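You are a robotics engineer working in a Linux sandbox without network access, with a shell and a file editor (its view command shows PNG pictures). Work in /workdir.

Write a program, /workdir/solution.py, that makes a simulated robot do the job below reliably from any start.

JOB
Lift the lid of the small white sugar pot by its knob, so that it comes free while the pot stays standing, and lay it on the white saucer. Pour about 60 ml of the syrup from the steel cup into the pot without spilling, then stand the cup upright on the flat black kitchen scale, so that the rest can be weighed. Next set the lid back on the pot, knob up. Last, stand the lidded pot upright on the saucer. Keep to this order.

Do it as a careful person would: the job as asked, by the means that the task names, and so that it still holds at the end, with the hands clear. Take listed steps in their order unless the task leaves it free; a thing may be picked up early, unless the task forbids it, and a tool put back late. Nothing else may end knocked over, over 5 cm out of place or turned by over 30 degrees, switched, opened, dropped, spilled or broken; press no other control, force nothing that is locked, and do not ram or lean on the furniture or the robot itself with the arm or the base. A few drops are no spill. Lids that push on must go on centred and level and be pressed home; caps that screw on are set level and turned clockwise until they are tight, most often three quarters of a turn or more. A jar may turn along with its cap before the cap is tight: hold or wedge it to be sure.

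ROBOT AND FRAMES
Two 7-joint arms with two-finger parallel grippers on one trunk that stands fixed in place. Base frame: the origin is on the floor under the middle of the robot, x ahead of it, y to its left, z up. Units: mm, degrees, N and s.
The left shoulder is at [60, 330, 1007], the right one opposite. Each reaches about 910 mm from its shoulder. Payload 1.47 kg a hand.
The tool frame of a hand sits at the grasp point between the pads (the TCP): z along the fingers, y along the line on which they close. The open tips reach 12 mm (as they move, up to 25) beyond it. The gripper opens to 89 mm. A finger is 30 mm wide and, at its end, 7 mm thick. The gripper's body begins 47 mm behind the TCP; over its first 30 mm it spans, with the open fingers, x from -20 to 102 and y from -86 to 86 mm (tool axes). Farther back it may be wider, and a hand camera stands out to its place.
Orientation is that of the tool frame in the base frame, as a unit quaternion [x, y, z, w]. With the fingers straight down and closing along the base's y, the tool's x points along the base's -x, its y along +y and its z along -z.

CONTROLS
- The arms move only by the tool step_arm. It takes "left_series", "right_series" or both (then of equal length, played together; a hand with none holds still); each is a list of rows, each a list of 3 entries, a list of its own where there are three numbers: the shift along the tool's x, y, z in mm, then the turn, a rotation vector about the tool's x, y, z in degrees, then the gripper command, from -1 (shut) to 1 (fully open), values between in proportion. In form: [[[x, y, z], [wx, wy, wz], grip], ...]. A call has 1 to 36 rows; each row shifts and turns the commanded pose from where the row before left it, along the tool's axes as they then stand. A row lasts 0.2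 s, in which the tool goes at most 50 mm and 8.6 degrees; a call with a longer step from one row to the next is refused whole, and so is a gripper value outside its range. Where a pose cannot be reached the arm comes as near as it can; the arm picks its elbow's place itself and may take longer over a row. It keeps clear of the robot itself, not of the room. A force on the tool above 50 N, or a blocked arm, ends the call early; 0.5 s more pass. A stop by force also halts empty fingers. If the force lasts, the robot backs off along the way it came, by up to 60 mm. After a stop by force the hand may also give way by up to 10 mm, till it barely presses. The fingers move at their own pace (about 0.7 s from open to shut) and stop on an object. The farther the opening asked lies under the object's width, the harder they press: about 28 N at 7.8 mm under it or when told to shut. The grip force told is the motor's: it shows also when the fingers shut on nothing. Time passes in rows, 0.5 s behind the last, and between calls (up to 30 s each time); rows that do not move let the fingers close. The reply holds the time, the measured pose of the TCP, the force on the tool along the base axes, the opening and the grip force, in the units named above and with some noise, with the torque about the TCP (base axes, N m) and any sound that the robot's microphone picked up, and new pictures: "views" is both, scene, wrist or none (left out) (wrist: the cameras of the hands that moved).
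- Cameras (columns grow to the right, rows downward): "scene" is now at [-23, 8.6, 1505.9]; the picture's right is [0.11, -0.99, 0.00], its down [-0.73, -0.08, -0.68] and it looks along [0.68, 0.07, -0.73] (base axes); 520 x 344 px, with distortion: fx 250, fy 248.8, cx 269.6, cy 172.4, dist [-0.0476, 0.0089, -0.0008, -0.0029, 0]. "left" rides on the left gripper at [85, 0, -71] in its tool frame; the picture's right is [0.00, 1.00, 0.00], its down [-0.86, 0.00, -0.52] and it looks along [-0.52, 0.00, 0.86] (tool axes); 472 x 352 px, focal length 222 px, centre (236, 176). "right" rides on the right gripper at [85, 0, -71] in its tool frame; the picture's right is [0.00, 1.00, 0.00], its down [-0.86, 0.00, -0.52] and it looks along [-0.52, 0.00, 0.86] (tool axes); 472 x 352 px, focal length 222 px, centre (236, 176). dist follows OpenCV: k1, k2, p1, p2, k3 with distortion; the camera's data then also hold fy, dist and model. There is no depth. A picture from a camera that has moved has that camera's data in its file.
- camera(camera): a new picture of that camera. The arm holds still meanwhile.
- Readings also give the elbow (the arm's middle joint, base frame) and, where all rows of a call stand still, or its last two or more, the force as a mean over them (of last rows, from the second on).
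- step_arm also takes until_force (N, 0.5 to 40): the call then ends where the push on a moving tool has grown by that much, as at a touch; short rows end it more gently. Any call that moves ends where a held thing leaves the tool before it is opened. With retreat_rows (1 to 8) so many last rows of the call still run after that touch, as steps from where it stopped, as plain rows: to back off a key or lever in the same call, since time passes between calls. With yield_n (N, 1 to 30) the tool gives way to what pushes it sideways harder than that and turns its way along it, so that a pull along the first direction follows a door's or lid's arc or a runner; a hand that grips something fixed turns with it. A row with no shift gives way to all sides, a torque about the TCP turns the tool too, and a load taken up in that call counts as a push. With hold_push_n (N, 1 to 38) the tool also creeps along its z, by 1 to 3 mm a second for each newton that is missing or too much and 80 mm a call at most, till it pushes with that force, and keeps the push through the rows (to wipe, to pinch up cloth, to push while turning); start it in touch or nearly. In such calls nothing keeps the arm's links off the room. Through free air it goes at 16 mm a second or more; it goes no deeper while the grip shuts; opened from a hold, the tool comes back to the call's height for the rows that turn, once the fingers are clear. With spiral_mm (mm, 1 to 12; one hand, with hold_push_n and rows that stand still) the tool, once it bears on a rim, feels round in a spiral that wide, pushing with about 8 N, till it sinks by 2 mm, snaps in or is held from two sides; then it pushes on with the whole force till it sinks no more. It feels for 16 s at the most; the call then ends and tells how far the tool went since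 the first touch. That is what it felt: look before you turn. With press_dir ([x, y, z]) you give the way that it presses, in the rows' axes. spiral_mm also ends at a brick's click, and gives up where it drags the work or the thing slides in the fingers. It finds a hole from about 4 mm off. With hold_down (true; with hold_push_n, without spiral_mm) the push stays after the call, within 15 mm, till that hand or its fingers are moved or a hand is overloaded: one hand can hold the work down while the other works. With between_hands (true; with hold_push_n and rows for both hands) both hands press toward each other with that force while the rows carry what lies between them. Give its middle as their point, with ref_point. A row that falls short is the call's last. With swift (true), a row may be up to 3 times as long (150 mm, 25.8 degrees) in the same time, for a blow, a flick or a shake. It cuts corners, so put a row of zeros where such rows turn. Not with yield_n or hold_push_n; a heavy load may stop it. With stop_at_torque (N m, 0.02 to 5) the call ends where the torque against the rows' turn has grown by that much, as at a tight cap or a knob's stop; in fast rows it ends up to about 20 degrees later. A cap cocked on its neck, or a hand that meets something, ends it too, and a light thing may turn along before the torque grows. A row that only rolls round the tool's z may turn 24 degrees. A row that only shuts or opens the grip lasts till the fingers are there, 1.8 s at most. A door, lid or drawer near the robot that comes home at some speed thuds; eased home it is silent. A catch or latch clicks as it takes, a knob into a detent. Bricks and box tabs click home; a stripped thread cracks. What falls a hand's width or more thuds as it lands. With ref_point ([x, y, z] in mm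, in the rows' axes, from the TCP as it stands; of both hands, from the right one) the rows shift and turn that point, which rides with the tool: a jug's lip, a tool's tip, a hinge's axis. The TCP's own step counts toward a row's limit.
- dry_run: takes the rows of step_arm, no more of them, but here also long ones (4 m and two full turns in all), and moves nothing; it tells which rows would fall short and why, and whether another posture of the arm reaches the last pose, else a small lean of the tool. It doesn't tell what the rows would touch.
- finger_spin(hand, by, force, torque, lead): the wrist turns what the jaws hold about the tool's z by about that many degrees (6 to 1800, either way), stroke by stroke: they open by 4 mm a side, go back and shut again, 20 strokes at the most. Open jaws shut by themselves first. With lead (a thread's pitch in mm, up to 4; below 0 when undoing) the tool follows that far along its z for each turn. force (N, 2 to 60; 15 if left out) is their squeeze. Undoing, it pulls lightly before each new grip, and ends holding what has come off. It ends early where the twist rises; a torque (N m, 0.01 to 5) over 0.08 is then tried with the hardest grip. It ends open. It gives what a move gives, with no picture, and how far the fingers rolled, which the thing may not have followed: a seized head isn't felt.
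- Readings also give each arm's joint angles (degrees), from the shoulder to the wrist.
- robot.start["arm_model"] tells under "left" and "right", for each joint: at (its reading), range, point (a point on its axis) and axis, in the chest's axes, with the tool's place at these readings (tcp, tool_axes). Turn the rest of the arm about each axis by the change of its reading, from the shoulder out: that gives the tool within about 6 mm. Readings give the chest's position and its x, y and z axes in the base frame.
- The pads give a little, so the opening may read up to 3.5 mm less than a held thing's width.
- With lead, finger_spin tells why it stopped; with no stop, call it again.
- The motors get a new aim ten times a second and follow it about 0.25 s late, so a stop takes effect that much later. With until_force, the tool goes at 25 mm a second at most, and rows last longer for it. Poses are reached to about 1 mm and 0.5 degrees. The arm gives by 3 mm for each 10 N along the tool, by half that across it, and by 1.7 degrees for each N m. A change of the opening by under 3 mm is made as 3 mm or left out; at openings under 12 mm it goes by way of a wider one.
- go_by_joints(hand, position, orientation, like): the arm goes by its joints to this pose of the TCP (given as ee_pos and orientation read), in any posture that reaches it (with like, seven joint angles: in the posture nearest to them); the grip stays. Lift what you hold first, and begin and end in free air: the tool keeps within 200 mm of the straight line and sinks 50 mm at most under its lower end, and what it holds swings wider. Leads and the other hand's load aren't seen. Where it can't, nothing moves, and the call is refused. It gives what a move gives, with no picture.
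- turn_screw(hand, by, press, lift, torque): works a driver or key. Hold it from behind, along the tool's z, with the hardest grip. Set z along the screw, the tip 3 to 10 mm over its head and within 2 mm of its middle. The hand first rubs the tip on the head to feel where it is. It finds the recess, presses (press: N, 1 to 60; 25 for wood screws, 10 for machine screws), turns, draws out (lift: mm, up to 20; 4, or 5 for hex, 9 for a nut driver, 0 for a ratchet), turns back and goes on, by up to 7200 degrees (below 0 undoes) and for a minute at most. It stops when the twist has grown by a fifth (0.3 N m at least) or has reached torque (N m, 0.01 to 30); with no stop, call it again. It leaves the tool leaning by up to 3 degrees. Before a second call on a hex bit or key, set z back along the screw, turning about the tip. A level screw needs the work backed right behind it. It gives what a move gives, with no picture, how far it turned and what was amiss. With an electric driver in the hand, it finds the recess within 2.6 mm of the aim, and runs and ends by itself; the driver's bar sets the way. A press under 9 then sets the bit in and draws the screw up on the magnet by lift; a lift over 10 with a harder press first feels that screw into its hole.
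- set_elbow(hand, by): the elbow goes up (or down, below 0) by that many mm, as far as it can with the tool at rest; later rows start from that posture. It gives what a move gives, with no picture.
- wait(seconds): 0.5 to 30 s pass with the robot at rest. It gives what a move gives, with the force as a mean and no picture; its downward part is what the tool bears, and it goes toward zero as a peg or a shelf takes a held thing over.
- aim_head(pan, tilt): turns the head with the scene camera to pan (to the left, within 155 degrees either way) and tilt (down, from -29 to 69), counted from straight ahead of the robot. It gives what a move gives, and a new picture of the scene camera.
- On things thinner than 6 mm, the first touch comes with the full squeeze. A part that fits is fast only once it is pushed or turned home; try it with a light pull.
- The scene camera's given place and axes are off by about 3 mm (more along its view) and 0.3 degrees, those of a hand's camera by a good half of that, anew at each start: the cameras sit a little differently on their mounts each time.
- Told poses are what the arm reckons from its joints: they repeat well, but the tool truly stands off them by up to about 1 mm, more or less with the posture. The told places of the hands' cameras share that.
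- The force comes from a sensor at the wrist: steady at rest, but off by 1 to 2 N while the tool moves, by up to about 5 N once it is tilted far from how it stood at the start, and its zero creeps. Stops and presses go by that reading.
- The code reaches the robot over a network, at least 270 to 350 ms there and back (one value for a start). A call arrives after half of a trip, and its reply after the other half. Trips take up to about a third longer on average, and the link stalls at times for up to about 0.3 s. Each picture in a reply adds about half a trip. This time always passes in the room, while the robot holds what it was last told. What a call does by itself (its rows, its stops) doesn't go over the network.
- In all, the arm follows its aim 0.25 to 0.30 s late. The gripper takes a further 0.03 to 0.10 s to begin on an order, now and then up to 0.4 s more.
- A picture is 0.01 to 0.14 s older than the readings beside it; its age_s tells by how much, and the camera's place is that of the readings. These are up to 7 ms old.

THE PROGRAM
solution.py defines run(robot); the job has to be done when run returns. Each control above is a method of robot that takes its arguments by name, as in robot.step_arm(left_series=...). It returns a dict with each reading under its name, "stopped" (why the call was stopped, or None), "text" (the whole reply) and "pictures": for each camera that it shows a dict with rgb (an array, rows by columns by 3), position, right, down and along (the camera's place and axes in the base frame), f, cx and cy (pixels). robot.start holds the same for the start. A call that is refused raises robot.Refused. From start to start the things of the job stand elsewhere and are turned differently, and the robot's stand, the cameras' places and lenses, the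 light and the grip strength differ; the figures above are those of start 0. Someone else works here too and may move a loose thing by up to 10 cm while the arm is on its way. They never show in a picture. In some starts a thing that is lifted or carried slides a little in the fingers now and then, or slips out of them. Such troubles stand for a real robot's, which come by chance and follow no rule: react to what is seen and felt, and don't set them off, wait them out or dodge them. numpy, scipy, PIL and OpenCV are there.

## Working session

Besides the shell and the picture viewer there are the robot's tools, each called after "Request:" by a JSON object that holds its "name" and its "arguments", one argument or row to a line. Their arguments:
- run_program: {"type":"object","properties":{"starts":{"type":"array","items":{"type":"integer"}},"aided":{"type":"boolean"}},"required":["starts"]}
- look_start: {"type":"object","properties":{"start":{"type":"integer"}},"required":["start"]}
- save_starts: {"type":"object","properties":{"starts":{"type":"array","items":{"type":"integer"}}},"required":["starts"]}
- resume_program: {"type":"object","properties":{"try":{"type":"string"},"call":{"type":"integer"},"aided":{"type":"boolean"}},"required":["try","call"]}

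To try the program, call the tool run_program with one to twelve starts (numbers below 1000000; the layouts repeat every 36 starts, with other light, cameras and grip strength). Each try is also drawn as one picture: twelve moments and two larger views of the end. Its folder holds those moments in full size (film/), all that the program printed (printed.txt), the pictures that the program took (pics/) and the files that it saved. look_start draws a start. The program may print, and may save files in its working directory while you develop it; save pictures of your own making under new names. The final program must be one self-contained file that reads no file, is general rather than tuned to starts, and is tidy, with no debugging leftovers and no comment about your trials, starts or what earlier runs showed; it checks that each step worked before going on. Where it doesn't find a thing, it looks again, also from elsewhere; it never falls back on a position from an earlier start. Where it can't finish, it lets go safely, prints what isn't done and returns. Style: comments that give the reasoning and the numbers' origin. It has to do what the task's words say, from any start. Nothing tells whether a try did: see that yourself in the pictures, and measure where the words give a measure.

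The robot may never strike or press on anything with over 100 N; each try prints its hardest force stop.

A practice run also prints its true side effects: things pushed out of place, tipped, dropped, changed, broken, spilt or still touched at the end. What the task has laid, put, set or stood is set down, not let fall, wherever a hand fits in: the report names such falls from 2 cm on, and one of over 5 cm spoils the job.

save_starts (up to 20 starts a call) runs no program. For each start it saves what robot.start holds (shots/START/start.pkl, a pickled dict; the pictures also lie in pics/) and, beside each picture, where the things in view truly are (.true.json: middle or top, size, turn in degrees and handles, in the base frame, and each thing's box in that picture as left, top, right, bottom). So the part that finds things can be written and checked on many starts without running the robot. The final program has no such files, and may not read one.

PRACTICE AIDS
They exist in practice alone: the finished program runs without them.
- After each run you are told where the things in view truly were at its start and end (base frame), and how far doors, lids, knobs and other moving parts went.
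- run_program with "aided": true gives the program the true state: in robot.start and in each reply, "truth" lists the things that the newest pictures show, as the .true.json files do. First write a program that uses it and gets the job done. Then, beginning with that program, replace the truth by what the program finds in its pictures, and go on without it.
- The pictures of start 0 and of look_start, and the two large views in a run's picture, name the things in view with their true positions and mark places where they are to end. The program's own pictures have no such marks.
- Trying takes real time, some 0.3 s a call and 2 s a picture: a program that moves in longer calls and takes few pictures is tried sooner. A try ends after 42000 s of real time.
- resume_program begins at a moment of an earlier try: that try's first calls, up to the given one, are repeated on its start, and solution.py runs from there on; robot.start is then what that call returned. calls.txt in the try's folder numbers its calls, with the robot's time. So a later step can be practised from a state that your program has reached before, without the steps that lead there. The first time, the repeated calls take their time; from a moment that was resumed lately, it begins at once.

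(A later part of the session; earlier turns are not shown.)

```bash
cd /workdir/dev && cat p1_head.py p4_arm.py
```

```text
"""Lid off the sugar pot, 60 ml of syrup in, cup on the scale, lid on, pot on the saucer.

Things are found by matching their known outlines to the edges in the pictures: first roughly
with the head camera and both hand cameras, then again from close by before every grasp and
every setting down, since they may be moved meanwhile. The syrup is metered by geometry: the
hand's camera reads the level in the held cup, and the cup is tilted to the angle at which it
can keep only the wanted rest.

Units are mm, degrees, N and ml, in the base frame unless said otherwise. The sizes of the
things were measured in calibrated pictures; those of the hand and arm are from the data sheet.
"""
import copy
import itertools

import cv2
import numpy as np
from scipy.spatial.transform import Rotation, Slerp

UP = np.array([0.0, 0.0, 1.0])
FLAT = np.array([1.0, 1.0, 0.0])

# The things. Heights count from a thing's foot.
COUNTER_Z = 900.0
POT_HEIGHT, POT_RIM_R, POT_MOUTH_R = 65.0, 39.2, 35.2
POT_BELLY_R, POT_BELLY_Z = 44.5, 30.0
LID_R, LID_EDGE_Z = 39.2, 9.0        # the lid's foot is its flange, which sinks into the pot
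KNOB_R, KNOB_Z, KNOB_WIDTH = 9.2, 32.0, 19.5
LID_HEIGHT = 36.0
LID_ON_POT, LID_ON_SAUCER = 58.0, 6.0    # height of the lid's foot over that of its support
SAUCER_R, SAUCER_HEIGHT, WELL_Z = 75.0, 19.5, 5.0
CUP_HEIGHT, CUP_R = 85.0, 36.8
SCALE_LENGTH, SCALE_WIDTH, SCALE_HEIGHT, SCALE_CORNER = 217.0, 167.0, 18.0, 20.0
DISPLAY_AT, PAN_AT = 86.0, -18.0     # along the scale from its middle
DISPLAY_SIZE = 25.6, 62.0

# The hand, in the tool frame.
OPEN = 88.8
CAMERA_AT = np.array([85.0, 0.0, -71.0])
CAMERA_AXES = np.array([[0, 1, 0], [-0.855, 0, -0.5185], [-0.5185, 0, 0.855]])


def unit(v):
    return v / np.linalg.norm(v, axis=-1, keepdims=True)


def toward(azimuth):
    a = np.radians(azimuth)
    return np.stack([np.cos(a), np.sin(a), 0 * a], -1)


def azimuth_of(v):
    return float(np.degrees(np.arctan2(v[1], v[0])))


def apart(a, b):
    """Horizontal distance."""
    return float(np.hypot(a[0] - b[0], a[1] - b[1]))


def turn(vector):
    return Rotation.from_rotvec(vector, degrees=True).as_matrix()


def level(foot, fourth=0.0):
    """A thing's pose: its foot, a fourth number that depends on the shape, and two slopes."""
    return np.array([*foot[:3], fourth, 0.0, 0.0])


def axes_of(slopes):
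    """The unit axes that have these slopes along x and y."""
    return unit(np.concatenate([slopes, np.ones_like(slopes[..., :1])], -1))


def swing(start, end):
    """The shortest turn from one direction to another."""
    return Rotation.align_vectors([end], [start])[0].as_matrix()


def tip_reach(width):
    """How far the fingertips lie beyond the TCP: they swing on 55 mm links, from 12 to 25 mm."""
    return np.sqrt(55.0 ** 2 - (width / 2 - 8.9) ** 2) - 30.0


def grid(*axes):
    """All combinations of the values, as rows."""
    return np.stack(np.meshgrid(*axes, indexing="ij"), -1).reshape(-1, len(axes))


def span(half, step):
    """Steps from -half to half, through zero."""
    n = int(half / step)
    return np.arange(-n, n + 1) * float(step)


def in_parts(score, rows):
    """Scores many rows, in parts that OpenCV can take."""
    return np.hstack([score(part) for part in np.array_split(rows, len(rows) // 4000 + 1)])


def climb(score, start, steps, rounds=5):
    """Pattern search for the nearest maximum; score takes a batch of parameter rows."""
    best, steps = np.array(start, float), np.array(steps, float)
    moves = np.array(list(itertools.product(*[(0, -1, 1) if s else (0,) for s in steps])))
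    for _ in range(rounds):
        for _ in range(6):
            scores = score(best + moves * steps)
            k = scores.argmax()
            best = best + moves[k] * steps
            if k == 0:
                break
        steps = steps / 2
    return best, float(scores[k])


# ---------------------------------------------------------------- the arms

class Trouble(Exception):
    """A step went wrong; it can be tried again after a fresh look."""


def aimed(heading, pitch):
    """Tool axes with the fingers leaning from straight down toward heading, the camera ahead.

    So the camera looks down on the work, and the last joint is in the middle of its range.
    """
    ahead, c, s = toward(heading), np.cos(np.radians(pitch)), np.sin(np.radians(pitch))
    x, z = c * ahead + s * UP, s * ahead - c * UP
    return np.column_stack([x, np.cross(z, x), z])


def backed(pose, distance):
    """The pose drawn back along the fingers."""
    return pose[0] - distance * pose[1][:, 2], pose[1]


def hand_points(width):
    """Points on the underside of the hand and wrist, in the tool frame."""
    tip, inner = tip_reach(width), width / 2
    half = np.concatenate([
        grid((-15, 0, 15), (inner, inner + 7), tip - np.arange(0, 30, 9)),    # finger
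        grid((-16, 16), (inner, inner + 22), tip - np.arange(27, 60, 10)),    # knuckle
        grid((-20, 20), np.linspace(0, 86, 7), (-47, -62, -77)),              # links
        grid((-40,), (0, 25, 50), np.arange(-90, -200, -20))])                # body
    return np.concatenate([half, half * [1, -1, 1]])


class Hand:
    # From the arm's model: the wrist point is 247 mm behind the TCP and 76 mm off the tool's
    # axis, and can get 649 mm from the shoulder.
    WRIST_BACK, WRIST_OFF, ARM = 246.7, 76.0, 649.0

    def __init__(self, robot, side):
        self.robot, self.side = robot, side
        self.outward = 1 if side == "left" else -1
        self.shoulder = np.add(robot.start["chest position"],
                               robot.start["arm_model"][side]["point"][0])
        self.command = 1.0
        self.mount_error, self.mount_views = np.zeros(3), []
        self.grasp = None    # how it holds what it holds
        self.slipped = False
        self.tare = 0.0      # the upward force that it read before it took that
        self.parked = False
        self.read(robot.start)

    def read(self, reply):
        self.pose = (np.array(reply[self.side + "_ee_pos"], float),
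                     Rotation.from_quat(reply[self.side + "_orientation"]).as_matrix())
        self.width = reply[self.side + "_width"]
        self.force = reply[self.side + "_wrist_force"][2]
        self.joints = reply[self.side + "_joint angles"]
        return reply

    def heading_to(self, place):
        return azimuth_of(place[:3] - self.shoulder)

    def spare_reach(self, pose):
        z = pose[1][:, 2]
        back = pose[0] - self.WRIST_BACK * z - self.shoulder
        return self.ARM - np.hypot(back @ z, np.linalg.norm(np.cross(back, z)) - self.WRIST_OFF)

    def rows_through(self, poses):
        """One row from each pose to the next, beginning where the hand is."""
        return [[(a[1].T @ (b[0] - a[0])).tolist(),
                 Rotation.from_matrix(a[1].T @ b[1]).as_rotvec(degrees=True).tolist(), self.command]
                for a, b in zip([self.pose, *poses], poses)]

    def paced(self, poses, speed, spin):
        """The way through poses in rows of at most speed mm and spin degrees, with soft ends."""
        places = np.array([p for p, _ in [self.pose, *poses]])
        turns = Rotation.from_matrix([r for _, r in [self.pose, *poses]])
        lengths = np.maximum(np.linalg.norm(np.diff(places, axis=0), axis=1) / speed,
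                             np.degrees((turns[:-1].inv() * turns[1:]).magnitude()) / spin)
        marks = np.append(0, np.cumsum(lengths + 1e-6))
        shares = np.ones(int(np.ceil(marks[-1])))
        if len(shares) > 2 and speed > 5:
            shares = np.concatenate([[0.4], shares, [0.4]])
        times = np.minimum(np.cumsum(shares) / shares.sum(), 1) * marks[-1]
        return list(zip(np.column_stack([np.interp(times, marks, c) for c in places.T]),
                        Slerp(marks, turns)(times).as_matrix()))

    def step(self, rows, **options):
        """Plays rows, and tells why they were stopped, if they were."""
        self.parked = False
        reply = self.robot.step_arm(**{self.side + "_series": rows}, views="none", **options)
        return self.read(reply)["stopped"] or ""

    def move(self, poses, speed=40.0, spin=7.0, touch=None, halts=True):
        """Goes through poses. With touch (N) it ends at a touch and tells whether there was one."""
        way, grasp = self.paced(poses, speed, spin), self.grasp
        # If the pot slips, the pads may close on its lid with no stop told. So it is carried in
        # short calls, and weighed once the opening has come down to the rim's width.
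        weigh = grasp and grasp.with_lid and not touch
        count = 5 if weigh and halts else 36
        for i in range(0, len(way), count):
            stopped = self.step(self.rows_through(way[i:i + count]),
                                **({"until_force": touch} if touch else {}))
            if grasp and ("left the tool" in stopped or self.width < grasp.least_width
                          or weigh and self.width < 2 * POT_RIM_R + 3 and not self.bears_pot()):
                self.slipped = True
                raise Trouble(f"the {grasp.name} slipped out of the fingers")
            if touch and "as much as was asked" in stopped:
                return True
            if stopped:
                raise Trouble(stopped)
        if np.linalg.norm(self.pose[0] - poses[-1][0]) > 6:
            raise Trouble(f"the {self.side} arm fell short")
        return False

    def bears_pot(self):
        """The filled pot pulls with over 3 N, its lid alone with under 1 N."""
        if self.tare - self.force < 2.5:    # in doubt, it takes a steadier reading at rest
            self.read(self.robot.wait(seconds=0.5))
        return self.tare - self.force > 1.8

    def lowest(self):
        """The height of the fingertips' lowest corner."""
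        return self.pose[0][2] + (hand_points(self.width) @ self.pose[1][2]).min()

    def rise(self, height, speed, touch=None):
        return self.move([(self.pose[0] + height * UP, self.pose[1])], speed, touch=touch)

    def can_follow(self, poses):
        try:
            reply = self.robot.dry_run(**{self.side + "_series": self.rows_through(poses)})
        except self.robot.Refused:
            return False
        return f"{self.side} hand would fall short" not in reply["text"]

    def grip(self, command):
        self.command = command
        self.step([[[0, 0, 0], [0, 0, 0], command]] * 2)

    def view(self):
        """A new picture, with the fingers masked out."""
        picture = self.robot.camera(camera=self.side)["pictures"][self.side]
        if len(self.mount_views) < 4 and self.width > OPEN - 0.5:    # four average out the grain
            self.mount_views.append(View(picture, self.width))
            self.mount_error = mount_error(self.mount_views)
        return View(picture, self.width, self.mount_error)

    def raised(self, heading):
        """High over the near counter, where the camera overlooks it and the arm hides little."""
        return (self.shoulder * FLAT + 400 * toward(heading) + (COUNTER_Z + 350) * UP,
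                aimed(heading, 45))

    def unfold(self, heading):
        """Goes to the raised pose by the joints, into the plain posture with the elbow up."""
        place, axes = self.raised(heading)
        self.read(self.robot.go_by_joints(
            hand=self.side, position=place.tolist(), like=[0, -40, 0, 125, 0, 50, 0],
            orientation=Rotation.from_matrix(axes).as_quat().tolist()))

    def travel(self, pose):
        """Goes to pose with the hand open, the fingertips above everything on the way."""
        self.command, safe = 1.0, COUNTER_Z + 150

        def risen(p):
            return backed(p, max(0, safe - p[0][2]) / -p[1][2, 2])

        self.move([risen(self.pose), risen(pose), pose])

    def wound_up(self):
        """The posture that the arm picks drifts, and may wind its rolling joints to their ends."""
        return np.abs(self.joints[2::2]).max() > 60

    def lift_elbow(self):
        """With the elbow swung aside, the first and third joints whirl to their ends when the
        upper arm passes the vertical; with the elbow at its highest, they don't."""
        if abs(self.joints[2]) > 25:
            self.read(self.robot.set_elbow(hand=self.side, by=100))

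    def withdraw(self, heading):
        """Goes to the raised pose, in the plain posture."""
        try:
            self.travel(self.raised(heading))
        except Trouble:
            return self.unfold(heading)
        if self.wound_up():
            self.unfold(heading)

    def park(self):
        if not self.parked:
            self.withdraw(25 * self.outward)
            self.parked = True


PAD_CORNER = np.array([-12.0, 0.0, 14.0])    # the lowest point of the wide open pads that touches
LID_BODY = [(33, 0), (LID_R, 7), (LID_R, LID_EDGE_Z)]
POT_BODY = [(30, 0), (40, 14), (POT_BELLY_R, POT_BELLY_Z), (LID_R, 67)]


class Grasp:
    """How the hand stands to a held thing, whose frame has its origin at the foot, z along its
    axis and x toward the heading. body lists the thing's outline as (radius, height), and
    sag is the extra height at which it is carried because it may slide down."""

    def __init__(self, name, axes, offset, width, least_width, body, sag=0, with_lid=False):
        self.name, self.axes, self.offset, self.sag = name, axes, offset, sag
        self.width, self.least_width, self.with_lid = width, least_width, with_lid
        self.body = np.concatenate([ring(z * UP[None], r, 20)[0][0] for r, z in body])

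    def pose(self, foot, heading, tilt=np.eye(3)):
        frame = tilt @ turn(heading * UP)
        return foot[:3] + frame @ self.offset, frame @ self.axes

    def thing_at(self, pose):
        """The thing's foot and frame when the hand is at pose."""
        frame = pose[1] @ self.axes.T
        return pose[0] - frame @ self.offset, frame

    def learn(self, pose, foot, axis=None):
        """Takes over where the thing is seen to be in the hand."""
        _, frame = self.thing_at(pose)
        if axis is not None:
            frame = swing(frame[:, 2], axis) @ frame
        self.axes, self.offset = frame.T @ pose[1], frame.T @ (pose[0] - foot)

    def of_lid_alone(self):
        """What is left of the pot's grasp when the pot has dropped from under its lid. By then,
        the lid has gone down with it by some 20 mm, to the pads' tips."""
        return Grasp("lid", self.axes, self.offset - (LID_ON_POT - 20) * UP, 2 * LID_R,
                     self.least_width, LID_BODY, 20)

    def body_at(self, pose):
        foot, frame = self.thing_at(pose)
        return self.body @ frame.T + foot

    def points_at(self, pose):
        return np.concatenate([self.body_at(pose), hand_points(self.width) @ pose[1].T + pose[0]])


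def knob_grasp(pitch):
    """The knob sits as deep between the pads as lets their lower corner miss the lid's dome,
    which is 12 mm under the knob's middle."""
    axes, p = aimed(0, pitch), np.radians(pitch)
    depth = min((12.0 - 10 * np.sin(p)) / np.cos(p), 9.0)
    offset = KNOB_Z * UP + axes @ [5, 0, depth - tip_reach(KNOB_WIDTH)]
    return Grasp("lid", axes, offset, KNOB_WIDTH, 8.0, LID_BODY)


def cup_grasp(pitch):
    """The tapered cup touches the pads only at their upper edges, and when tilted it swings about
    these points if they lie far over its weight. So it is held near the fingertips, 12 mm ahead
    of the TCP, and as low as leaves 4 mm between its rim and the palm, 47 mm behind the TCP."""
    axes, p = aimed(0, pitch), np.radians(pitch)
    under_rim = min((43 - (CUP_R - 12) * np.sin(p)) / np.cos(p), 42.0)
    body = [(CUP_R - CUP_TAPER * d, CUP_HEIGHT - d) for d in np.linspace(0, CUP_HEIGHT, 12)]
    return Grasp("cup", axes, np.array([-12, 0, CUP_HEIGHT - under_rim]), 70.0, 58.0, body)


def pot_grasp(pitch):
    """The belly is as wide as the open hand, so the fingertips' lower corners close on the shoulder
    over it, where the pot is 85 mm wide. On that slope it may slide down by 13 mm, until the pads
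    lie on the rim."""
    axes = aimed(0, pitch)
    offset = [-1, 0, 37.5] - axes @ PAD_CORNER
    return Grasp("pot", axes, offset, 84.0, 70.0, POT_BODY, with_lid=True)


def rim_grasp(pitch):
    """For the open pot when it leans, and a touch would tip it: each finger has 5 mm of room."""
    axes = aimed(0, pitch)
    return Grasp("pot", axes, [-1, 0, 50.0] - axes @ PAD_CORNER, 80.0, 70.0, POT_BODY)
```

```bash
cd /workdir/dev && sed -n 1,380p p5_job.py
```

```text
# ---------------------------------------------------------------- knowing where things are

SURE = 0.55         # from close by, a true outline scores over 0.6 and other edges under 0.5
LIKELY = 0.42       # enough at the place where the thing was last seen
FROM_AFAR = 0.44    # with a few mm to a pixel, faint outlines score less
MOVED = 130.0       # how far around its last place a thing is looked for: it may be moved by 10 cm

# What a thing may stand on: (name, within what radius, height in the middle, rise per mm outward).
ON_SCALE, ON_SAUCER = ("scale", 95, SCALE_HEIGHT, 0), ("saucer", 70, WELL_Z, 0.16)
SUPPORTS = {"pot": [ON_SAUCER, ON_SCALE], "cup": [ON_SAUCER, ON_SCALE],
            "lid": [("pot", 35, LID_ON_POT + 2, 0.2), ("saucer", 70, LID_ON_SAUCER, 0.16),
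                    ON_SCALE]}


class Things:
    """The poses of the things that stand on their own: not held ones, nor the lid on the pot."""

    def __init__(self):
        self.shapes = {"scale": SCALE, "saucer": SAUCER, "cup": CUP, "pot": LIDDED_POT, "lid": LID}
        self.poses = {}
        self.fallen = set()    # these may lean on something

    def foot(self, name):
        return self.poses[name][:3]

    def pan(self):
        return self.foot("scale") + PAN_AT * toward(self.poses["scale"][3]) + SCALE_HEIGHT * UP

    def leans(self, name):
        return np.hypot(*self.poses[name][4:]) > 0.05    # 3 degrees: what a fit may be off by

    def resting(self, name, pose):
        """The pose of a thing that stands level at pose's place, on whatever is there."""
        z = COUNTER_Z
        for other, radius, height, slope in reversed(SUPPORTS.get(name, ())):
            if other in self.poses and apart(pose, self.poses[other]) < radius:
                z = self.poses[other][2] + height + slope * apart(pose, self.poses[other])
        return level([*pose[:2], z], pose[3] if name == "scale" else 0)

    def landed_pot(self, view, need):
        """The pose and score of the open pot after a fall. Its outline alone hardly tells a lean,
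        but the saucer's profile does: the pot's foot, 60 mm across, leans inward on the slope, and
        outward where it bridges from the edge to the counter."""
        near = span(110, 1.7 * view.pixel(self.foot("pot") + POT_HEIGHT * UP))
        places = self.foot("pot")[:2] + grid(near, near)
        away = places - self.foot("saucer")[:2] + 1e-6
        distance, marks = np.hypot(*away.T), (0, 45, 70, 78, 93, 105, 128)
        z = COUNTER_Z + np.interp(distance, marks, (WELL_Z, 12, 18, 16, 12, 10, 0))
        slope = np.interp(distance, marks, (0, -0.24, -0.33, 0.65, 0.45, 0.35, 0))
        poses = np.column_stack([places, z, 0 * z, slope[:, None] * unit(away)])
        scores = in_parts(lambda p: agreement(view, OPEN_POT, p, view.broad, need)[0], poses)
        found = [settle(view, OPEN_POT, poses[k], 3, need)[:2] for k in np.argsort(-scores)[:5]]
        return max(found, key=lambda f: f[1])

    def without_twins(self, view, name):
        """Pot, lid and cup have nearly one diameter, so each is sought with the others masked."""
        for twin, radius in (("pot", POT_RIM_R), ("lid", LID_R), ("cup", CUP_R)):
            if twin == name or twin not in self.poses or name not in SUPPORTS:
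                continue
            if (name, twin) != ("lid", "pot") or looks_open(view, self.poses["pot"]):
                top = self.foot(twin) + self.shapes[twin].height * UP
                view = view.without(ring(top[None], radius, 16)[0][0])
        return view

    def survey(self, views, name):
        """Looks for a thing on the whole counter; tells whether it showed."""
        middle = np.array([520.0, 130.0, COUNTER_Z])    # with 620 mm, all that is in reach
        # Two things don't share a place, unless one is the lid, which may lie on another.
        others = [p for n, p in self.poses.items()
                  if n != name and (name == "pot" or "lid" not in (n, name))]
        for score, pose in search(views, self.shapes[name], middle, 620, 8):
            if score > FROM_AFAR and all(apart(pose, p) > 60 for p in others):
                self.poses[name] = pose
                return True
        return False

    def spot(self, view, name, need=0.6, sure=SURE):
        """Looks for a thing at its last place, where the share need of it has to be in sight, and
        then around it. Tells how far its top is from the last place, or None."""
        shape, last = self.shapes[name], self.poses[name]
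        wide = self.without_twins(view, name)
        if name in self.fallen and shape is OPEN_POT:
            pose, score = self.landed_pot(wide, need)
            score *= score > sure
        else:
            if name in self.fallen:
                pose, score = settle_leaning(wide, shape, last, 4, 0.1, need)
            else:
                pose, score, _ = settle(view, shape, self.resting(name, last), 7, need)
            if score < 0.7:
                far_pose, far_score = max(self.matches_around(wide, name), key=lambda m: m[1])
                if far_score > max(sure, score + 0.08):
                    pose, score = far_pose, far_score
        if score < LIKELY:
            return None
        self.poses[name], flat = pose, self.resting(name, pose)
        if not self.leans(name) and abs(pose[2] - flat[2]) < 3:
            self.poses[name] = flat
            self.fallen.discard(name)
        return apart(*(p[:3] + shape.height * axes_of(p[4:]) for p in (pose, last)))

    def matches_around(self, view, name):
        """(pose, score) of what looks like a thing near its last place, at each height there is."""
        shape, last = self.shapes[name], self.poses[name]
        supports = [self.poses[s[0]] for s in SUPPORTS.get(name, ()) if s[0] in self.poses]
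        heights = {self.resting(name, p)[2] for p in supports if apart(p, last) < MOVED + 60}
        for z in heights | {COUNTER_Z} | ({COUNTER_Z + 20} if name in self.fallen else set()):
            for _, pose in search([view], shape, np.append(last[:2], z), MOVED, 3):
                if name in self.fallen:
                    yield settle_leaning(view, shape, pose, 8, 0.6)
                else:
                    yield settle(view, shape, self.resting(name, pose), 4)[:2]

    def notice_moves(self, view, but):
        """Follows those other things whose places are in full sight and empty."""
        for name, shape in self.shapes.items():
            if name != but and name in self.poses and name not in self.fallen:
                _, score, seen = settle(view, shape, self.resting(name, self.poses[name]), 7)
                if seen > 0.7 and score < LIKELY:
                    self.spot(view, name, sure=0.68)

    def lift_needed(self, points, margin, but=None):
        """How far the points must rise to clear the counter and the things by margin."""
        lid = [(LID_R, 13), (22, 21), (10, LID_HEIGHT)]
        steps = {"pot": [(POT_BELLY_R, 45), (42, 52), (POT_RIM_R, POT_HEIGHT)], "lid": lid,
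                 "saucer": [(SAUCER_R, SAUCER_HEIGHT + 1)], "cup": [(CUP_R, CUP_HEIGHT)],
                 "scale": [(135, SCALE_HEIGHT + 3)]}    # each thing as discs of (radius, top)
        if self.shapes["pot"] is LIDDED_POT:
            steps["pot"] += [(r, z + LID_ON_POT) for r, z in lid]
        floor = np.full(len(points), COUNTER_Z)
        for name, pose in self.poses.items():
            if name != but:
                distance = np.hypot(*(points[:, :2] - pose[:2]).T)
                for radius, top in steps[name]:
                    floor = np.maximum(floor, (pose[2] + top) * (distance < radius + margin))
        return float((floor + margin - points[:, 2]).max())


# ---------------------------------------------------------------- taking, carrying and setting down

def reach_cost(hand, poses):
    """Nothing for poses well within reach, growing as the arm gets stretched."""
    spare = min(hand.spare_reach(pose) for pose in poses)
    return max(0.0, 35 - spare) if spare > 3 else np.inf


class Handling:
    def __init__(self, robot):
        self.robot = robot
        self.hands = [Hand(robot, "left"), Hand(robot, "right")]
        self.things = Things()
        self.taken_from = None

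    def use(self, hand):
        for other in self.hands:
            if other is not hand:
                other.park()
        return hand

    def overview(self, names):
        """Finds things on the whole counter with all three cameras, turning them on if need be."""
        for pan, *headings in ((8, -5, 10), (35, 45, 40), (-15, -30, -20)):
            for hand, heading in zip(self.hands, headings):
                hand.withdraw(heading)
            views = [View(self.robot.aim_head(pan=pan, tilt=42)["pictures"]["scene"])]
            views += [hand.view() for hand in self.hands]
            names = [name for name in names if not self.things.survey(views, name)]
            if not names:
                return
        raise Trouble("not found: " + ", ".join(names))

    def find(self, hand, name, pose_for):
        """Looks at a thing from close by, then from farther back, then for it on the whole counter.

        pose_for gives the hand's pose at the thing. Gives the view in which it showed.
        """
        if hand.wound_up():
            hand.withdraw(0)
        for attempt, back in enumerate((120, 220, 120)):
            if attempt == 2:
                self.overview([name])
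                self.use(hand)
            for _ in range(3):
                hand.travel(backed(pose_for(self.things.poses[name]), back))
                view = hand.view()
                self.things.notice_moves(view, name)
                off = self.things.spot(view, name)
                if off is None:
                    break
                if off < 25:    # else look again from straight above
                    return view
        raise Trouble(f"the {name} isn't to be found")

    def look_at(self, hand, name):
        def pose_for(pose):
            gap = 90 if name == "scale" else 20    # the scale fits into the picture from higher up
            over = pose[:3] + (self.things.shapes[name].height + gap) * UP
            poses = [(over, aimed(hand.heading_to(pose), pitch)) for pitch in range(25, 65, 5)]
            return next((p for p in poses if hand.spare_reach(p) > 10), poses[-1])

        return self.find(hand, name, pose_for)

    def pose_on(self, name, grasp, heading, pose=None):
        """The hand's pose for a grasp of a thing; the knob's also serves on the lidded pot."""
        pose = self.things.poses[name] if pose is None else pose
        axis = axes_of(pose[4:])
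        foot = pose[:3] + (grasp.name != name) * LID_ON_POT * axis
        return grasp.pose(foot, heading, swing(UP, axis))

    def free_heading(self, hand, grasp, name):
        """(cost, heading) of the best way to reach in for a thing; the cost is inf if none is."""
        options = []
        for off in span(105, 15):
            heading = hand.heading_to(self.things.foot(name)) + off
            pose = self.pose_on(name, grasp, heading)
            points = hand_points(OPEN) @ pose[1].T
            way = np.concatenate([points + backed(pose, d)[0] for d in (0, 20, 40)])
            room = sum(self.things.lift_needed(way, m, name) <= 0 for m in (3, 6, 10))
            cost = (reach_cost(hand, [pose, (pose[0] + 35 * UP, pose[1])]) + abs(off) / 10
                    + 30 * abs(pose[1][2, 1])    # a hand rolled to its side is awkward
                    + 40 * (abs(off) > 60 and not self.things.leans(name)))    # so is a bent wrist
            options.append((cost + (np.inf, 20, 6, 0)[room], heading))
        return min(options)

    def transfer_plan(self, name, make_grasp, goal, hands):
        """The hand, grasp and heading that suit both ends of a transfer best, tried out dry."""
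        options = []
        for hand, pitch in itertools.product(hands, range(10, 60, 5)):
            grasp = make_grasp(pitch)
            cost, heading = self.free_heading(hand, grasp, name)
            start = self.pose_on(name, grasp, heading)
            end = grasp.pose(goal + 25 * UP, hand.heading_to(goal))
            # At a pitch of 25 degrees the camera looks nearly straight down.
            lean = np.degrees(np.arccos(-start[1][2, 2]))
            cost += reach_cost(hand, [end]) + (abs(pitch - 25) + max(lean - 40, 0)) / 2
            options.append((cost, hand, grasp, heading, [backed(start, 120), start, end]))
        return first_feasible(options, f"the {grasp.name}")

    def take(self, hand, name, plan, last_look=45):
        """Closes the hand on a thing, looking again on the way in and before the fingers shut.

        plan gives the grasp and heading for the thing's present place.
        """
        things, lost = self.things, False
        for _ in range(4):
            planned = things.poses[name]
            _, grasp, heading = plan([hand])
            self.find(hand, name, lambda pose: self.pose_on(name, grasp, heading, pose))
            moved = apart(planned, things.poses[name])
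            # If it was lost from sight and yet hasn't moved, the hand's shadow blurs its outline.
            shaded, lost = lost and moved < 5, False
            if moved > 25:
                continue
            for back, speed, slack in ((last_look, 20, 8), (0, 4, 4)):
                touched = hand.move([backed(self.pose_on(name, grasp, heading), back)], speed,
                                    touch=None if back else 6)
                off = things.spot(hand.view(), name, 0.35)
                lost = off is None
                if touched or (not shaded if lost else off > slack):
                    hand.move([backed(hand.pose, 110 - back)], 20)
                    break
            else:
                pose = self.pose_on(name, grasp, heading)
                if np.linalg.norm(pose[0] - hand.pose[0]) > 1.5:
                    hand.move([pose], 2)
                hand.tare = hand.force
                hand.grip(-1.0)
                if abs(hand.width - grasp.width) > 7:
                    self.let_go(hand)
                    continue
                foot, side = grasp.thing_at(pose)[0], hand.pose[1][:, 1]
                # The fingers have centred it between them.
                grasp.learn(hand.pose, foot - side * (side @ (foot - grasp.thing_at(hand.pose)[0])))
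                hand.grasp, self.taken_from = grasp, foot
                things.fallen.discard(grasp.name)
                things.poses.pop(grasp.name, None)
                if grasp.name == "lid":
                    things.shapes["pot"] = OPEN_POT
                # Straight along its axis, till a lid's flange is out of the pot.
                place, axes = hand.pose
                hand.move([(place + 10 * grasp.thing_at(hand.pose)[1][:, 2], axes)], 3)
                return
        raise Trouble(f"couldn't take the {grasp.name}")

    def carry(self, hand, goal, heading, speed=18.0, halts=True):
        """Takes the held thing to over goal, upright and only as high as the things under it ask,
        so that it doesn't fall far if it slips."""
        grasp = hand.grasp
        foot, frame = grasp.thing_at(hand.pose)
        start = azimuth_of(frame[:, 0])
        shares = np.linspace(0, 1, int(apart(foot, goal) / 8) + 2)
        feet = (foot + shares[:, None] * (goal[:3] - foot)) * FLAT
        headings = start + shares * ((heading - start + 180) % 360 - 180)
        heights = np.array([self.things.lift_needed(grasp.points_at(grasp.pose(f, h)), 11)
                            for f, h in zip(feet, headings)]) + grasp.sag
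        heights[-1] = max(heights[-1], goal[2])
        # Rise and sink at 45 degrees, and begin one step before an obstacle.
        gaps = np.linalg.norm(feet[:, None] - feet, axis=-1)
        heights = (heights - np.maximum(gaps - 9, 0)).max(1)
        poses = [grasp.pose(f + z * UP, h) for f, z, h in zip(feet, heights, headings)]
        hand.move(poses, speed, 4, halts=halts)

    def bring(self, hand, name, goal_for, short, speed=18.0):
        """Carries the held thing toward another until that shows, and is where it was expected.

        It looks from short mm before goal_for(), as the load hides what is under it; if that
        fails, from higher and farther back. Gives the heading to go on with, and the view.
        """
        hand.lift_elbow()
        for back, up in ((short, 0), (short + 40, 40), (short + 60, 120)):
            for _ in range(3):
                goal = goal_for()
                heading = hand.heading_to(goal)
                self.carry(hand, goal - back * toward(heading) + up * UP, heading, speed)
                view = hand.view()
                past_load = view.without(hand.grasp.body_at(hand.pose))
                self.things.notice_moves(past_load, name)
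                off = self.things.spot(past_load, name, 0.4)
                if off is None:
                    break
                if off < 15:
                    return heading, view
        raise Trouble(f"the {name} isn't where it was")

    @staticmethod
    def measure_held_lid(hand, view):
        """Takes over where the lid, or the pot under it, now sits in the fingers."""
        rise, heights = {"lid": (0, (-8, 8)), "pot": (LID_ON_POT, (-25, 2))}[hand.grasp.name]
        foot, score = find_held_lid(view, hand.grasp.thing_at(hand.pose)[0] + rise * UP, heights)
        if score > 0.45:
            hand.grasp.learn(hand.pose, foot - rise * UP)

    def lower(self, hand, goal, heading, under=5):
        """Carries the held thing over goal and lowers it until it touches, to at most under mm
        below it. Tells how high over goal that is, or None without a touch."""
        self.carry(hand, goal, heading, 10)
        if not hand.move([hand.grasp.pose(goal - under * UP, heading)], 1.5, touch=3.5):
            return None
        return hand.grasp.thing_at(hand.pose)[0][2] - goal[2]

    @staticmethod
    def let_go(hand):
        hand.grasp, hand.slipped = None, False
        hand.grip(1.0)
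        hand.move([backed(hand.pose, 25)], 8)
        hand.move([backed(hand.pose, 95)], 25)

    def put(self, hand, goal, heading, tolerance):
        """Stands the held thing at goal, and lets go only if it rests at the right height."""
        over = self.lower(hand, goal, heading)
        if over is None or abs(over) > tolerance:
            raise Trouble(f"the {hand.grasp.name} doesn't come to rest where it should")
        self.things.poses[hand.grasp.name] = level(goal)
        self.let_go(hand)

    def put_aside(self, hand):
        """Stands the held thing nearby, between the things, where there is counter for sure."""
        grasp = hand.grasp
        foot, _ = grasp.thing_at(hand.pose)
        corners = [self.taken_from[:2]] + [pose[:2] for pose in self.things.poses.values()]
        options = []
        for a, b in itertools.combinations(corners, 2):
            for place in np.linspace([*a, COUNTER_Z], [*b, COUNTER_Z], 9):
                pose = grasp.pose(place, hand.heading_to(place))
                points = grasp.points_at(pose)
                room = sum(self.things.lift_needed(points, m) <= m + 1 for m in (5, 15, 30))
                options.append((apart(place, foot) + (9000, 300, 100, 0)[room]
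                                + 5 * reach_cost(hand, [pose]), place))
        place = min(options, key=lambda o: o[0])[1]
        self.put(hand, place, hand.heading_to(place), 30)

    def note_fall(self, hand):
        """Enters the held thing as standing under the hand, perhaps leaning."""
        things, name = self.things, hand.grasp.name
        things.poses[name] = things.resting(name, hand.grasp.thing_at(hand.pose)[0])
        things.fallen |= {name} - {"cup"}    # the cup's one ring wouldn't tell a lean

    def keep_lid_alone(self, hand):
        """After the pot has slipped: if its lid has come off in the pads, goes on holding that."""
```

```bash
cd /workdir/dev && sed -n 380,731p p5_job.py
```

```text
        """After the pot has slipped: if its lid has come off in the pads, goes on holding that."""
        things = self.things
        if not hand.grasp.with_lid or hand.width < hand.grasp.least_width or hand.bears_pot():
            return
        self.note_fall(hand)
        if hand.lowest() > things.foot("pot")[2] + POT_HEIGHT + 5:    # else they are on its rim
            hand.grasp, hand.slipped, view = hand.grasp.of_lid_alone(), False, hand.view()
            self.measure_held_lid(hand, view)
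            things.shapes["pot"] = OPEN_POT
            things.spot(view.without(hand.grasp.body_at(hand.pose)), "pot", 0.4)

    def leave_here(self, hand):
        """Gives a thing up where it is, without letting fall what may still hang in the pads."""
        self.note_fall(hand)
        hand.grasp = None
        hand.grip(-1.0)
        if hand.width < 4:
            hand.rise(40, 8)    # shut fingers may hang inside it
        else:
            self.succeeds(lambda: hand.rise(COUNTER_Z + 4 - hand.lowest(), 1.5, touch=3.5))
        self.let_go(hand)

    def free_hand(self, hand):
        """After trouble: sets down what the hand has, and looks where things have come to rest."""
        names = {hand.grasp.name}
        if hand.slipped:
            self.keep_lid_alone(hand)
            names.add(hand.grasp.name)
        if not hand.slipped:
            self.succeeds(lambda: self.put_aside(hand))
        if hand.grasp:
            self.leave_here(hand)
        for name in sorted(names, reverse=True):    # the pot first, to tell the lid from it
            self.look_at(hand, name)

    def succeeds(self, action):
        try:
            action()
            return True
        except (Trouble, self.robot.Refused) as trouble:
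            print("Trouble:", trouble)
            return False


def first_feasible(options, what):
    """Hand, grasp and heading of the cheapest option whose poses the arm can follow."""
    for cost, hand, grasp, heading, poses in sorted(options, key=lambda o: o[0])[:10]:
        if np.isfinite(cost) and hand.can_follow(poses):
            return hand, grasp, heading
    raise Trouble(f"no arm can take {what} where it has to go")


# ---------------------------------------------------------------- the job

WANTED, CLOSE_ENOUGH = 60.0, 3.0    # ml
POUR_TILTS = (0, 20, 36, 52, 70)    # enough to try a pour out dry


def passes(a, b, point, distance):
    """Whether the straight way from a to b comes within distance of point."""
    return min(apart(p, point) for p in np.linspace(a[:2], b[:2], 30)) < distance


class Job(Handling):
    full = left_over = None    # syrup in the cup, at first and at the last look

    def find_everything(self):
        for hand, heading in zip(self.hands, (-5, 10)):
            hand.unfold(heading)
        self.things.poses.clear()
        self.overview(["cup", "saucer", "scale", "pot"])

    def fetch(self, name, make_grasp, support, height, last_look=45):
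        """Takes a thing that is to stand on support, at height over its foot. Gives the hand."""
        def plan(hands):
            goal = self.things.foot(support) + height * UP
            return self.transfer_plan(name, make_grasp, goal, hands)

        hand = self.use(plan(self.hands)[0])
        if apart(self.things.foot(name), self.things.foot(support)) > 60:    # else it is covered
            self.look_at(hand, support)
        self.take(hand, name, plan, last_look)
        return hand

    def check_on_saucer(self, hand, name, within):
        view = hand.view()
        if any(self.things.spot(view, n) is None for n in ("saucer", name)):
            raise Trouble(f"the {name} isn't to be seen on the saucer")
        if apart(self.things.foot(name), self.things.foot("saucer")) > within:
            raise Trouble(f"the {name} isn't in the middle of the saucer")

    def lid_to_saucer(self):
        def seat():
            return self.things.foot("saucer") + LID_ON_SAUCER * UP

        name = "lid" if "lid" in self.things.poses else "pot"
        hand = self.fetch(name, knob_grasp, "saucer", LID_ON_SAUCER)
        heading, view = self.bring(hand, "saucer", seat, 0)
        self.measure_held_lid(hand, view)
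        self.put(hand, seat(), heading, 6)
        self.check_on_saucer(hand, "lid", 20)
        if not looks_open(self.look_at(hand, "pot"), self.things.poses["pot"]):
            raise Trouble("the pot isn't to be seen standing open")

    def lid_to_pot(self):
        def seat():
            return self.things.foot("pot") + LID_ON_POT * UP

        name = "lid" if "lid" in self.things.poses else "pot"
        hand = self.fetch(name, knob_grasp, "pot", LID_ON_POT)
        # The flange has under 2 mm of play, so further attempts aim a little to each side.
        for aside, azimuth in ((0, 0), (1.3, 180), (1.3, 0), (1.3, 90), (1.3, -90)):
            heading, view = self.bring(hand, "pot", lambda: seat() + 18 * UP, 75)
            if self.things.leans("pot"):
                raise Trouble("the pot leans, and the lid would tip it")
            self.measure_held_lid(hand, view)
            over = self.lower(hand, seat() + aside * toward(heading + azimuth), heading)
            if over is not None and over < 3.2:    # on the rim it would stand 5 to 7 mm higher
                break
        else:
            raise Trouble("the lid doesn't sink into the pot")
        self.things.shapes["pot"] = LIDDED_POT
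        self.let_go(hand)
        view = hand.view()
        if self.things.spot(view, "pot") is None or looks_open(view, self.things.poses["pot"]):
            raise Trouble("the lid isn't to be seen on the pot")

    def mend_fall(self):
        """After the pot has slipped, it may lean on the saucer, and its lid be askew or off."""
        things = self.things
        for shape, make_grasp in ((LIDDED_POT, knob_grasp), (OPEN_POT, rim_grasp)):
            if things.shapes["pot"] is shape and things.leans("pot"):
                hand = self.fetch("pot", make_grasp, "pot", 0)
                self.put_aside(hand)
                self.look_at(hand, "pot")
        if things.shapes["pot"] is OPEN_POT:
            self.lid_to_pot()

    def pot_to_saucer(self):
        def seat():
            return self.things.foot("saucer") + WELL_Z * UP

        def come_within(distance, halts):
            away = (hand.grasp.thing_at(hand.pose)[0] - seat()) * FLAT
            goal = seat() + away * distance / max(np.linalg.norm(away), distance)
            self.carry(hand, goal, hand.heading_to(seat()), 11, halts)

        self.mend_fall()
        hand = self.fetch("pot", pot_grasp, "saucer", WELL_Z, 30)
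        come_within(SAUCER_R + POT_BELLY_R + 15, halts=True)
        view = hand.view()
        self.measure_held_lid(hand, view)
        self.things.spot(view.without(hand.grasp.body_at(hand.pose)), "saucer", 0.3)
        # Over the saucer's edge it has nothing level under it, so it doesn't halt there.
        come_within(SAUCER_R - 20, halts=False)
        heading, view = self.bring(hand, "saucer", seat, 20, 11)
        self.measure_held_lid(hand, view)
        self.put(hand, seat(), heading, 30)    # it may yet slide in the fingers
        self.check_on_saucer(hand, "pot", 10)

    def pour_pose(self, grasp, way, tilt, onset=50):
        """The hand's pose at a tilt; way is (heading, azimuth toward which the cup tilts).

        The cup starts upright beside the pot and leans in, so that well before the onset of the
        flow its lip is 2 mm past the pot's middle: stream and drips cling back along the wall.
        It is always as low as clears the pot by 8 mm.
        """
        heading, azimuth = way
        d = toward(azimuth)
        lean = turn(tilt * np.cross(UP, d))
        back = np.interp(tilt, [0, onset - 14], [POT_BELLY_R + 14, -2])
        foot = self.things.foot("pot") - back * d - lean @ (CUP_R * d + CUP_HEIGHT * UP)
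        lift = self.things.lift_needed(grasp.points_at(grasp.pose(foot, heading, lean)), 8, "cup")
        return grasp.pose(foot + lift * UP, heading, lean)

    def pour_ways(self, hand, grasp, cup):
        """Ways to pour as (cost, way, poses), best first.

        The cup tilts some 65 degrees off the hand's heading. Tilted ahead, it would swing back
        between the pads; straight to the side, drips would run over the lower finger.
        """
        pot, ways = self.things.foot("pot"), []
        for side, slant, off in itertools.product((1, -1), (65, 72, 50), span(40, 20)):
            azimuth = hand.heading_to(pot) + side * 90 + off
            way = azimuth - side * slant, azimuth
            poses = [self.pour_pose(grasp, way, tilt) for tilt in POUR_TILTS]
            start = grasp.thing_at(poses[0])[0]
            lip = grasp.body_at(poses[3])[:20, 2].min()
            # Lifting the cup across the pot, to it or on to the scale, is best avoided.
            crossings = sum(passes(start, end, pot, 90) for end in (cup, self.things.pan()))
            cost = (reach_cost(hand, poses) + abs(slant - 66) / 2 + abs(off) / 8 + 8 * crossings
                    + (lip - COUNTER_Z - 85) / 3)
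            ways.append((cost, way, poses))
        return sorted((w for w in ways if np.isfinite(w[0])), key=lambda w: w[0])

    def cup_plan(self, hands):
        """The hand, grasp and heading for the cup, tried out dry as far as the scale."""
        options, pan = [], self.things.pan()
        for hand, pitch in itertools.product(hands, (45, 38, 52, 58, 64)):
            grasp = cup_grasp(pitch)
            cost, heading = self.free_heading(hand, grasp, "cup")
            start = self.pose_on("cup", grasp, heading)
            end = grasp.pose(pan + 15 * UP, hand.heading_to(pan))
            cost += reach_cost(hand, [end]) + abs(pitch - 45) / 2
            if np.isfinite(cost):
                for more, _, poses in self.pour_ways(hand, grasp, self.things.foot("cup"))[:2]:
                    whole = [backed(start, 120), start, *poses, *poses[2::-2], end]
                    options.append((cost + more, hand, grasp, heading, whole))
        return first_feasible(options, "the cup")

    def take_cup(self):
        hand = self.use(self.cup_plan(self.hands)[0])
        self.look_at(hand, "scale")
        self.take(hand, "cup", self.cup_plan, 60)
        return hand

    def read_held_cup(self, hand):
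        """Measures the nearly upright cup in the hand, and the syrup in it."""
        for _ in range(4):
            self.robot.wait(seconds=1.5)    # the surface comes to rest
            foot, frame = hand.grasp.thing_at(hand.pose)
            expected = foot + CUP_HEIGHT * frame[:, 2]
            rim, axis, depth, *scores = read_cup(hand.view(), expected)
            if min(scores) < 0.4:
                continue
            hand.grasp.learn(hand.pose, rim - CUP_HEIGHT * axis, axis)
            # The rim is sought within 10 mm, so a fit near that bound may be a poor one.
            if axis[2] > np.cos(np.radians(4)) and np.linalg.norm(rim - expected) < 8:
                self.left_over = volume_at(depth)
                return
            self.carry(hand, foot, azimuth_of(frame[:, 0]))    # makes up for the slide or swing
        raise Trouble("the syrup's level can't be read")

    def still_in_place(self, hand, slack):
        """Whether the tilted cup's rim is within slack mm of its place, and the pot under it."""
        view = hand.view().without(hand.grasp.body_at(hand.pose))
        foot, frame = hand.grasp.thing_at(hand.pose)
        rim = foot + CUP_HEIGHT * frame[:, 2]
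        seen, score = find_rim(view, rim, frame[:, 2], 5)
        return (score > 0.4 and np.linalg.norm(seen - rim) < slack
                and looks_open(view, self.things.poses["pot"], 4))

    def tip(self, hand, way, last_tilt, slack):
        """Tilts the cup to last_tilt and back, checking on the way. Tells whether it got there."""
        grasp, onset = hand.grasp, tilt_keeping(self.left_over)

        def lean(start, end, speed, spin, up=0):
            tilts = np.linspace(start, end, int(abs(end - start) / 2) + 2)[1:]
            poses = [self.pour_pose(grasp, way, t, onset) for t in tilts]
            hand.move([(place + up * UP, axes) for place, axes in poses], speed, spin)

        tilt, fine = onset - 7, True
        lean(0, tilt, 12, 3)
        # About 3 degrees (15 ml) between two looks, slowly, so that the stream stays thin.
        for goal in np.linspace(onset, last_tilt, int((last_tilt - onset) / 3) + 2)[1:]:
            fine = self.still_in_place(hand, slack)
            if not fine:
                break
            lean(tilt, goal, 4, 0.7)
            tilt = goal
        if fine:
            self.robot.wait(seconds=4.0)    # the stream runs out
        lean(tilt, onset - 10, 10, 4)
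        self.robot.wait(seconds=1.5)        # the last drop falls while the lip is over the pot
        lean(onset - 10, 0, 12, 3, 0 if fine else 14)    # it may have slid down in the fingers
        return fine

    def beside_pot(self, hand):
        """Brings the upright cup to where the pour starts, with the pot in sight. Gives the way."""
        shaded = False
        for _ in range(4):
            ways = self.pour_ways(hand, hand.grasp, hand.grasp.thing_at(hand.pose)[0])
            _, way, poses = next((w for w in ways[:6] if hand.can_follow(w[2])), (0, None, None))
            if way is None:
                raise Trouble("the pot is out of reach for pouring")
            self.carry(hand, hand.grasp.thing_at(poses[0])[0], way[0], 14)
            view = hand.view().without(hand.grasp.body_at(hand.pose))
            self.things.notice_moves(view, "pot")
            off = self.things.spot(view, "pot", 0.4)
            if off is None and not shaded:
                last = self.things.foot("pot")
                self.bring(hand, "pot", lambda: self.things.foot("pot"), 110, 14)
                shaded = apart(last, self.things.foot("pot")) < 5    # so it was there all along
            elif off is None or off < 6:
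                return way
        raise Trouble("the pot doesn't stay in its place")

    def syrup_to_pot(self):
        """Pours by the model, reads the level, and tops up by what is missing."""
        hand = self.take_cup()
        way, bias = None, 0.0
        # Each mm that the rim shifts in the fingers is about a degree of swing, or 4 ml.
        for slack in (1.8, 2.5, 3, 4, 4, 4, 4):
            if way is None:
                way = self.beside_pot(hand)
                self.read_held_cup(hand)
            if self.full is None:
                self.full = self.left_over
            rest = max(self.full - WANTED, 0)
            if self.left_over < rest + CLOSE_ENOUGH:
                return
            before = hand.grasp.axes
            got_there = self.tip(hand, way, tilt_keeping(rest) + bias, slack)
            self.read_held_cup(hand)
            # What is left tells how far the tilt is off the model, unless the cup has swung.
            if not got_there:
                way = None
            elif Rotation.from_matrix(before.T @ hand.grasp.axes).magnitude() < np.radians(2.5):
                bias += min(tilt_keeping(rest) - tilt_keeping(self.left_over), 1.5)
        raise Trouble("the pouring doesn't get done")

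    def cup_to_scale(self):
        things = self.things
        hand = next((h for h in self.hands if h.grasp), None) or self.take_cup()
        heading, _ = self.bring(hand, "scale", things.pan, 35, 14)
        self.read_held_cup(hand)
        self.put(hand, things.pan(), heading, 8)
        view = self.look_at(hand, "scale")
        # Within 35 mm, the cup's whole foot is on the 140 mm pan.
        if things.spot(view, "cup") is None or apart(things.foot("cup"), things.pan()) > 35:
            raise Trouble("the cup isn't to be seen on the scale's pan")

    def attempt(self, step):
        """Runs a step, up to five times, freeing the hands between; tells whether it got done."""
        for _ in range(5):
            if self.succeeds(step):
                return True
            for hand in self.hands:
                if hand.grasp:
                    self.succeeds(lambda: self.free_hand(hand))
                self.succeeds(hand.park)
        return False

    def work(self):
        steps = [("finding the things", self.find_everything),
                 ("laying the lid on the saucer", self.lid_to_saucer),
                 ("pouring the syrup", self.syrup_to_pot),
                 ("standing the cup on the scale", self.cup_to_scale),
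                 ("setting the lid on the pot", self.lid_to_pot),
                 ("standing the pot on the saucer", self.pot_to_saucer)]
        while steps and self.attempt(steps[0][1]):
            steps.pop(0)
        for hand in self.hands:
            self.succeeds(hand.park)
        if steps:
            print("Not done:", ", ".join(what for what, _ in steps))
        else:
            print(f"Done, with about {self.full - self.left_over:.0f} ml poured.")


def run(robot):
    Job(robot).work()
```

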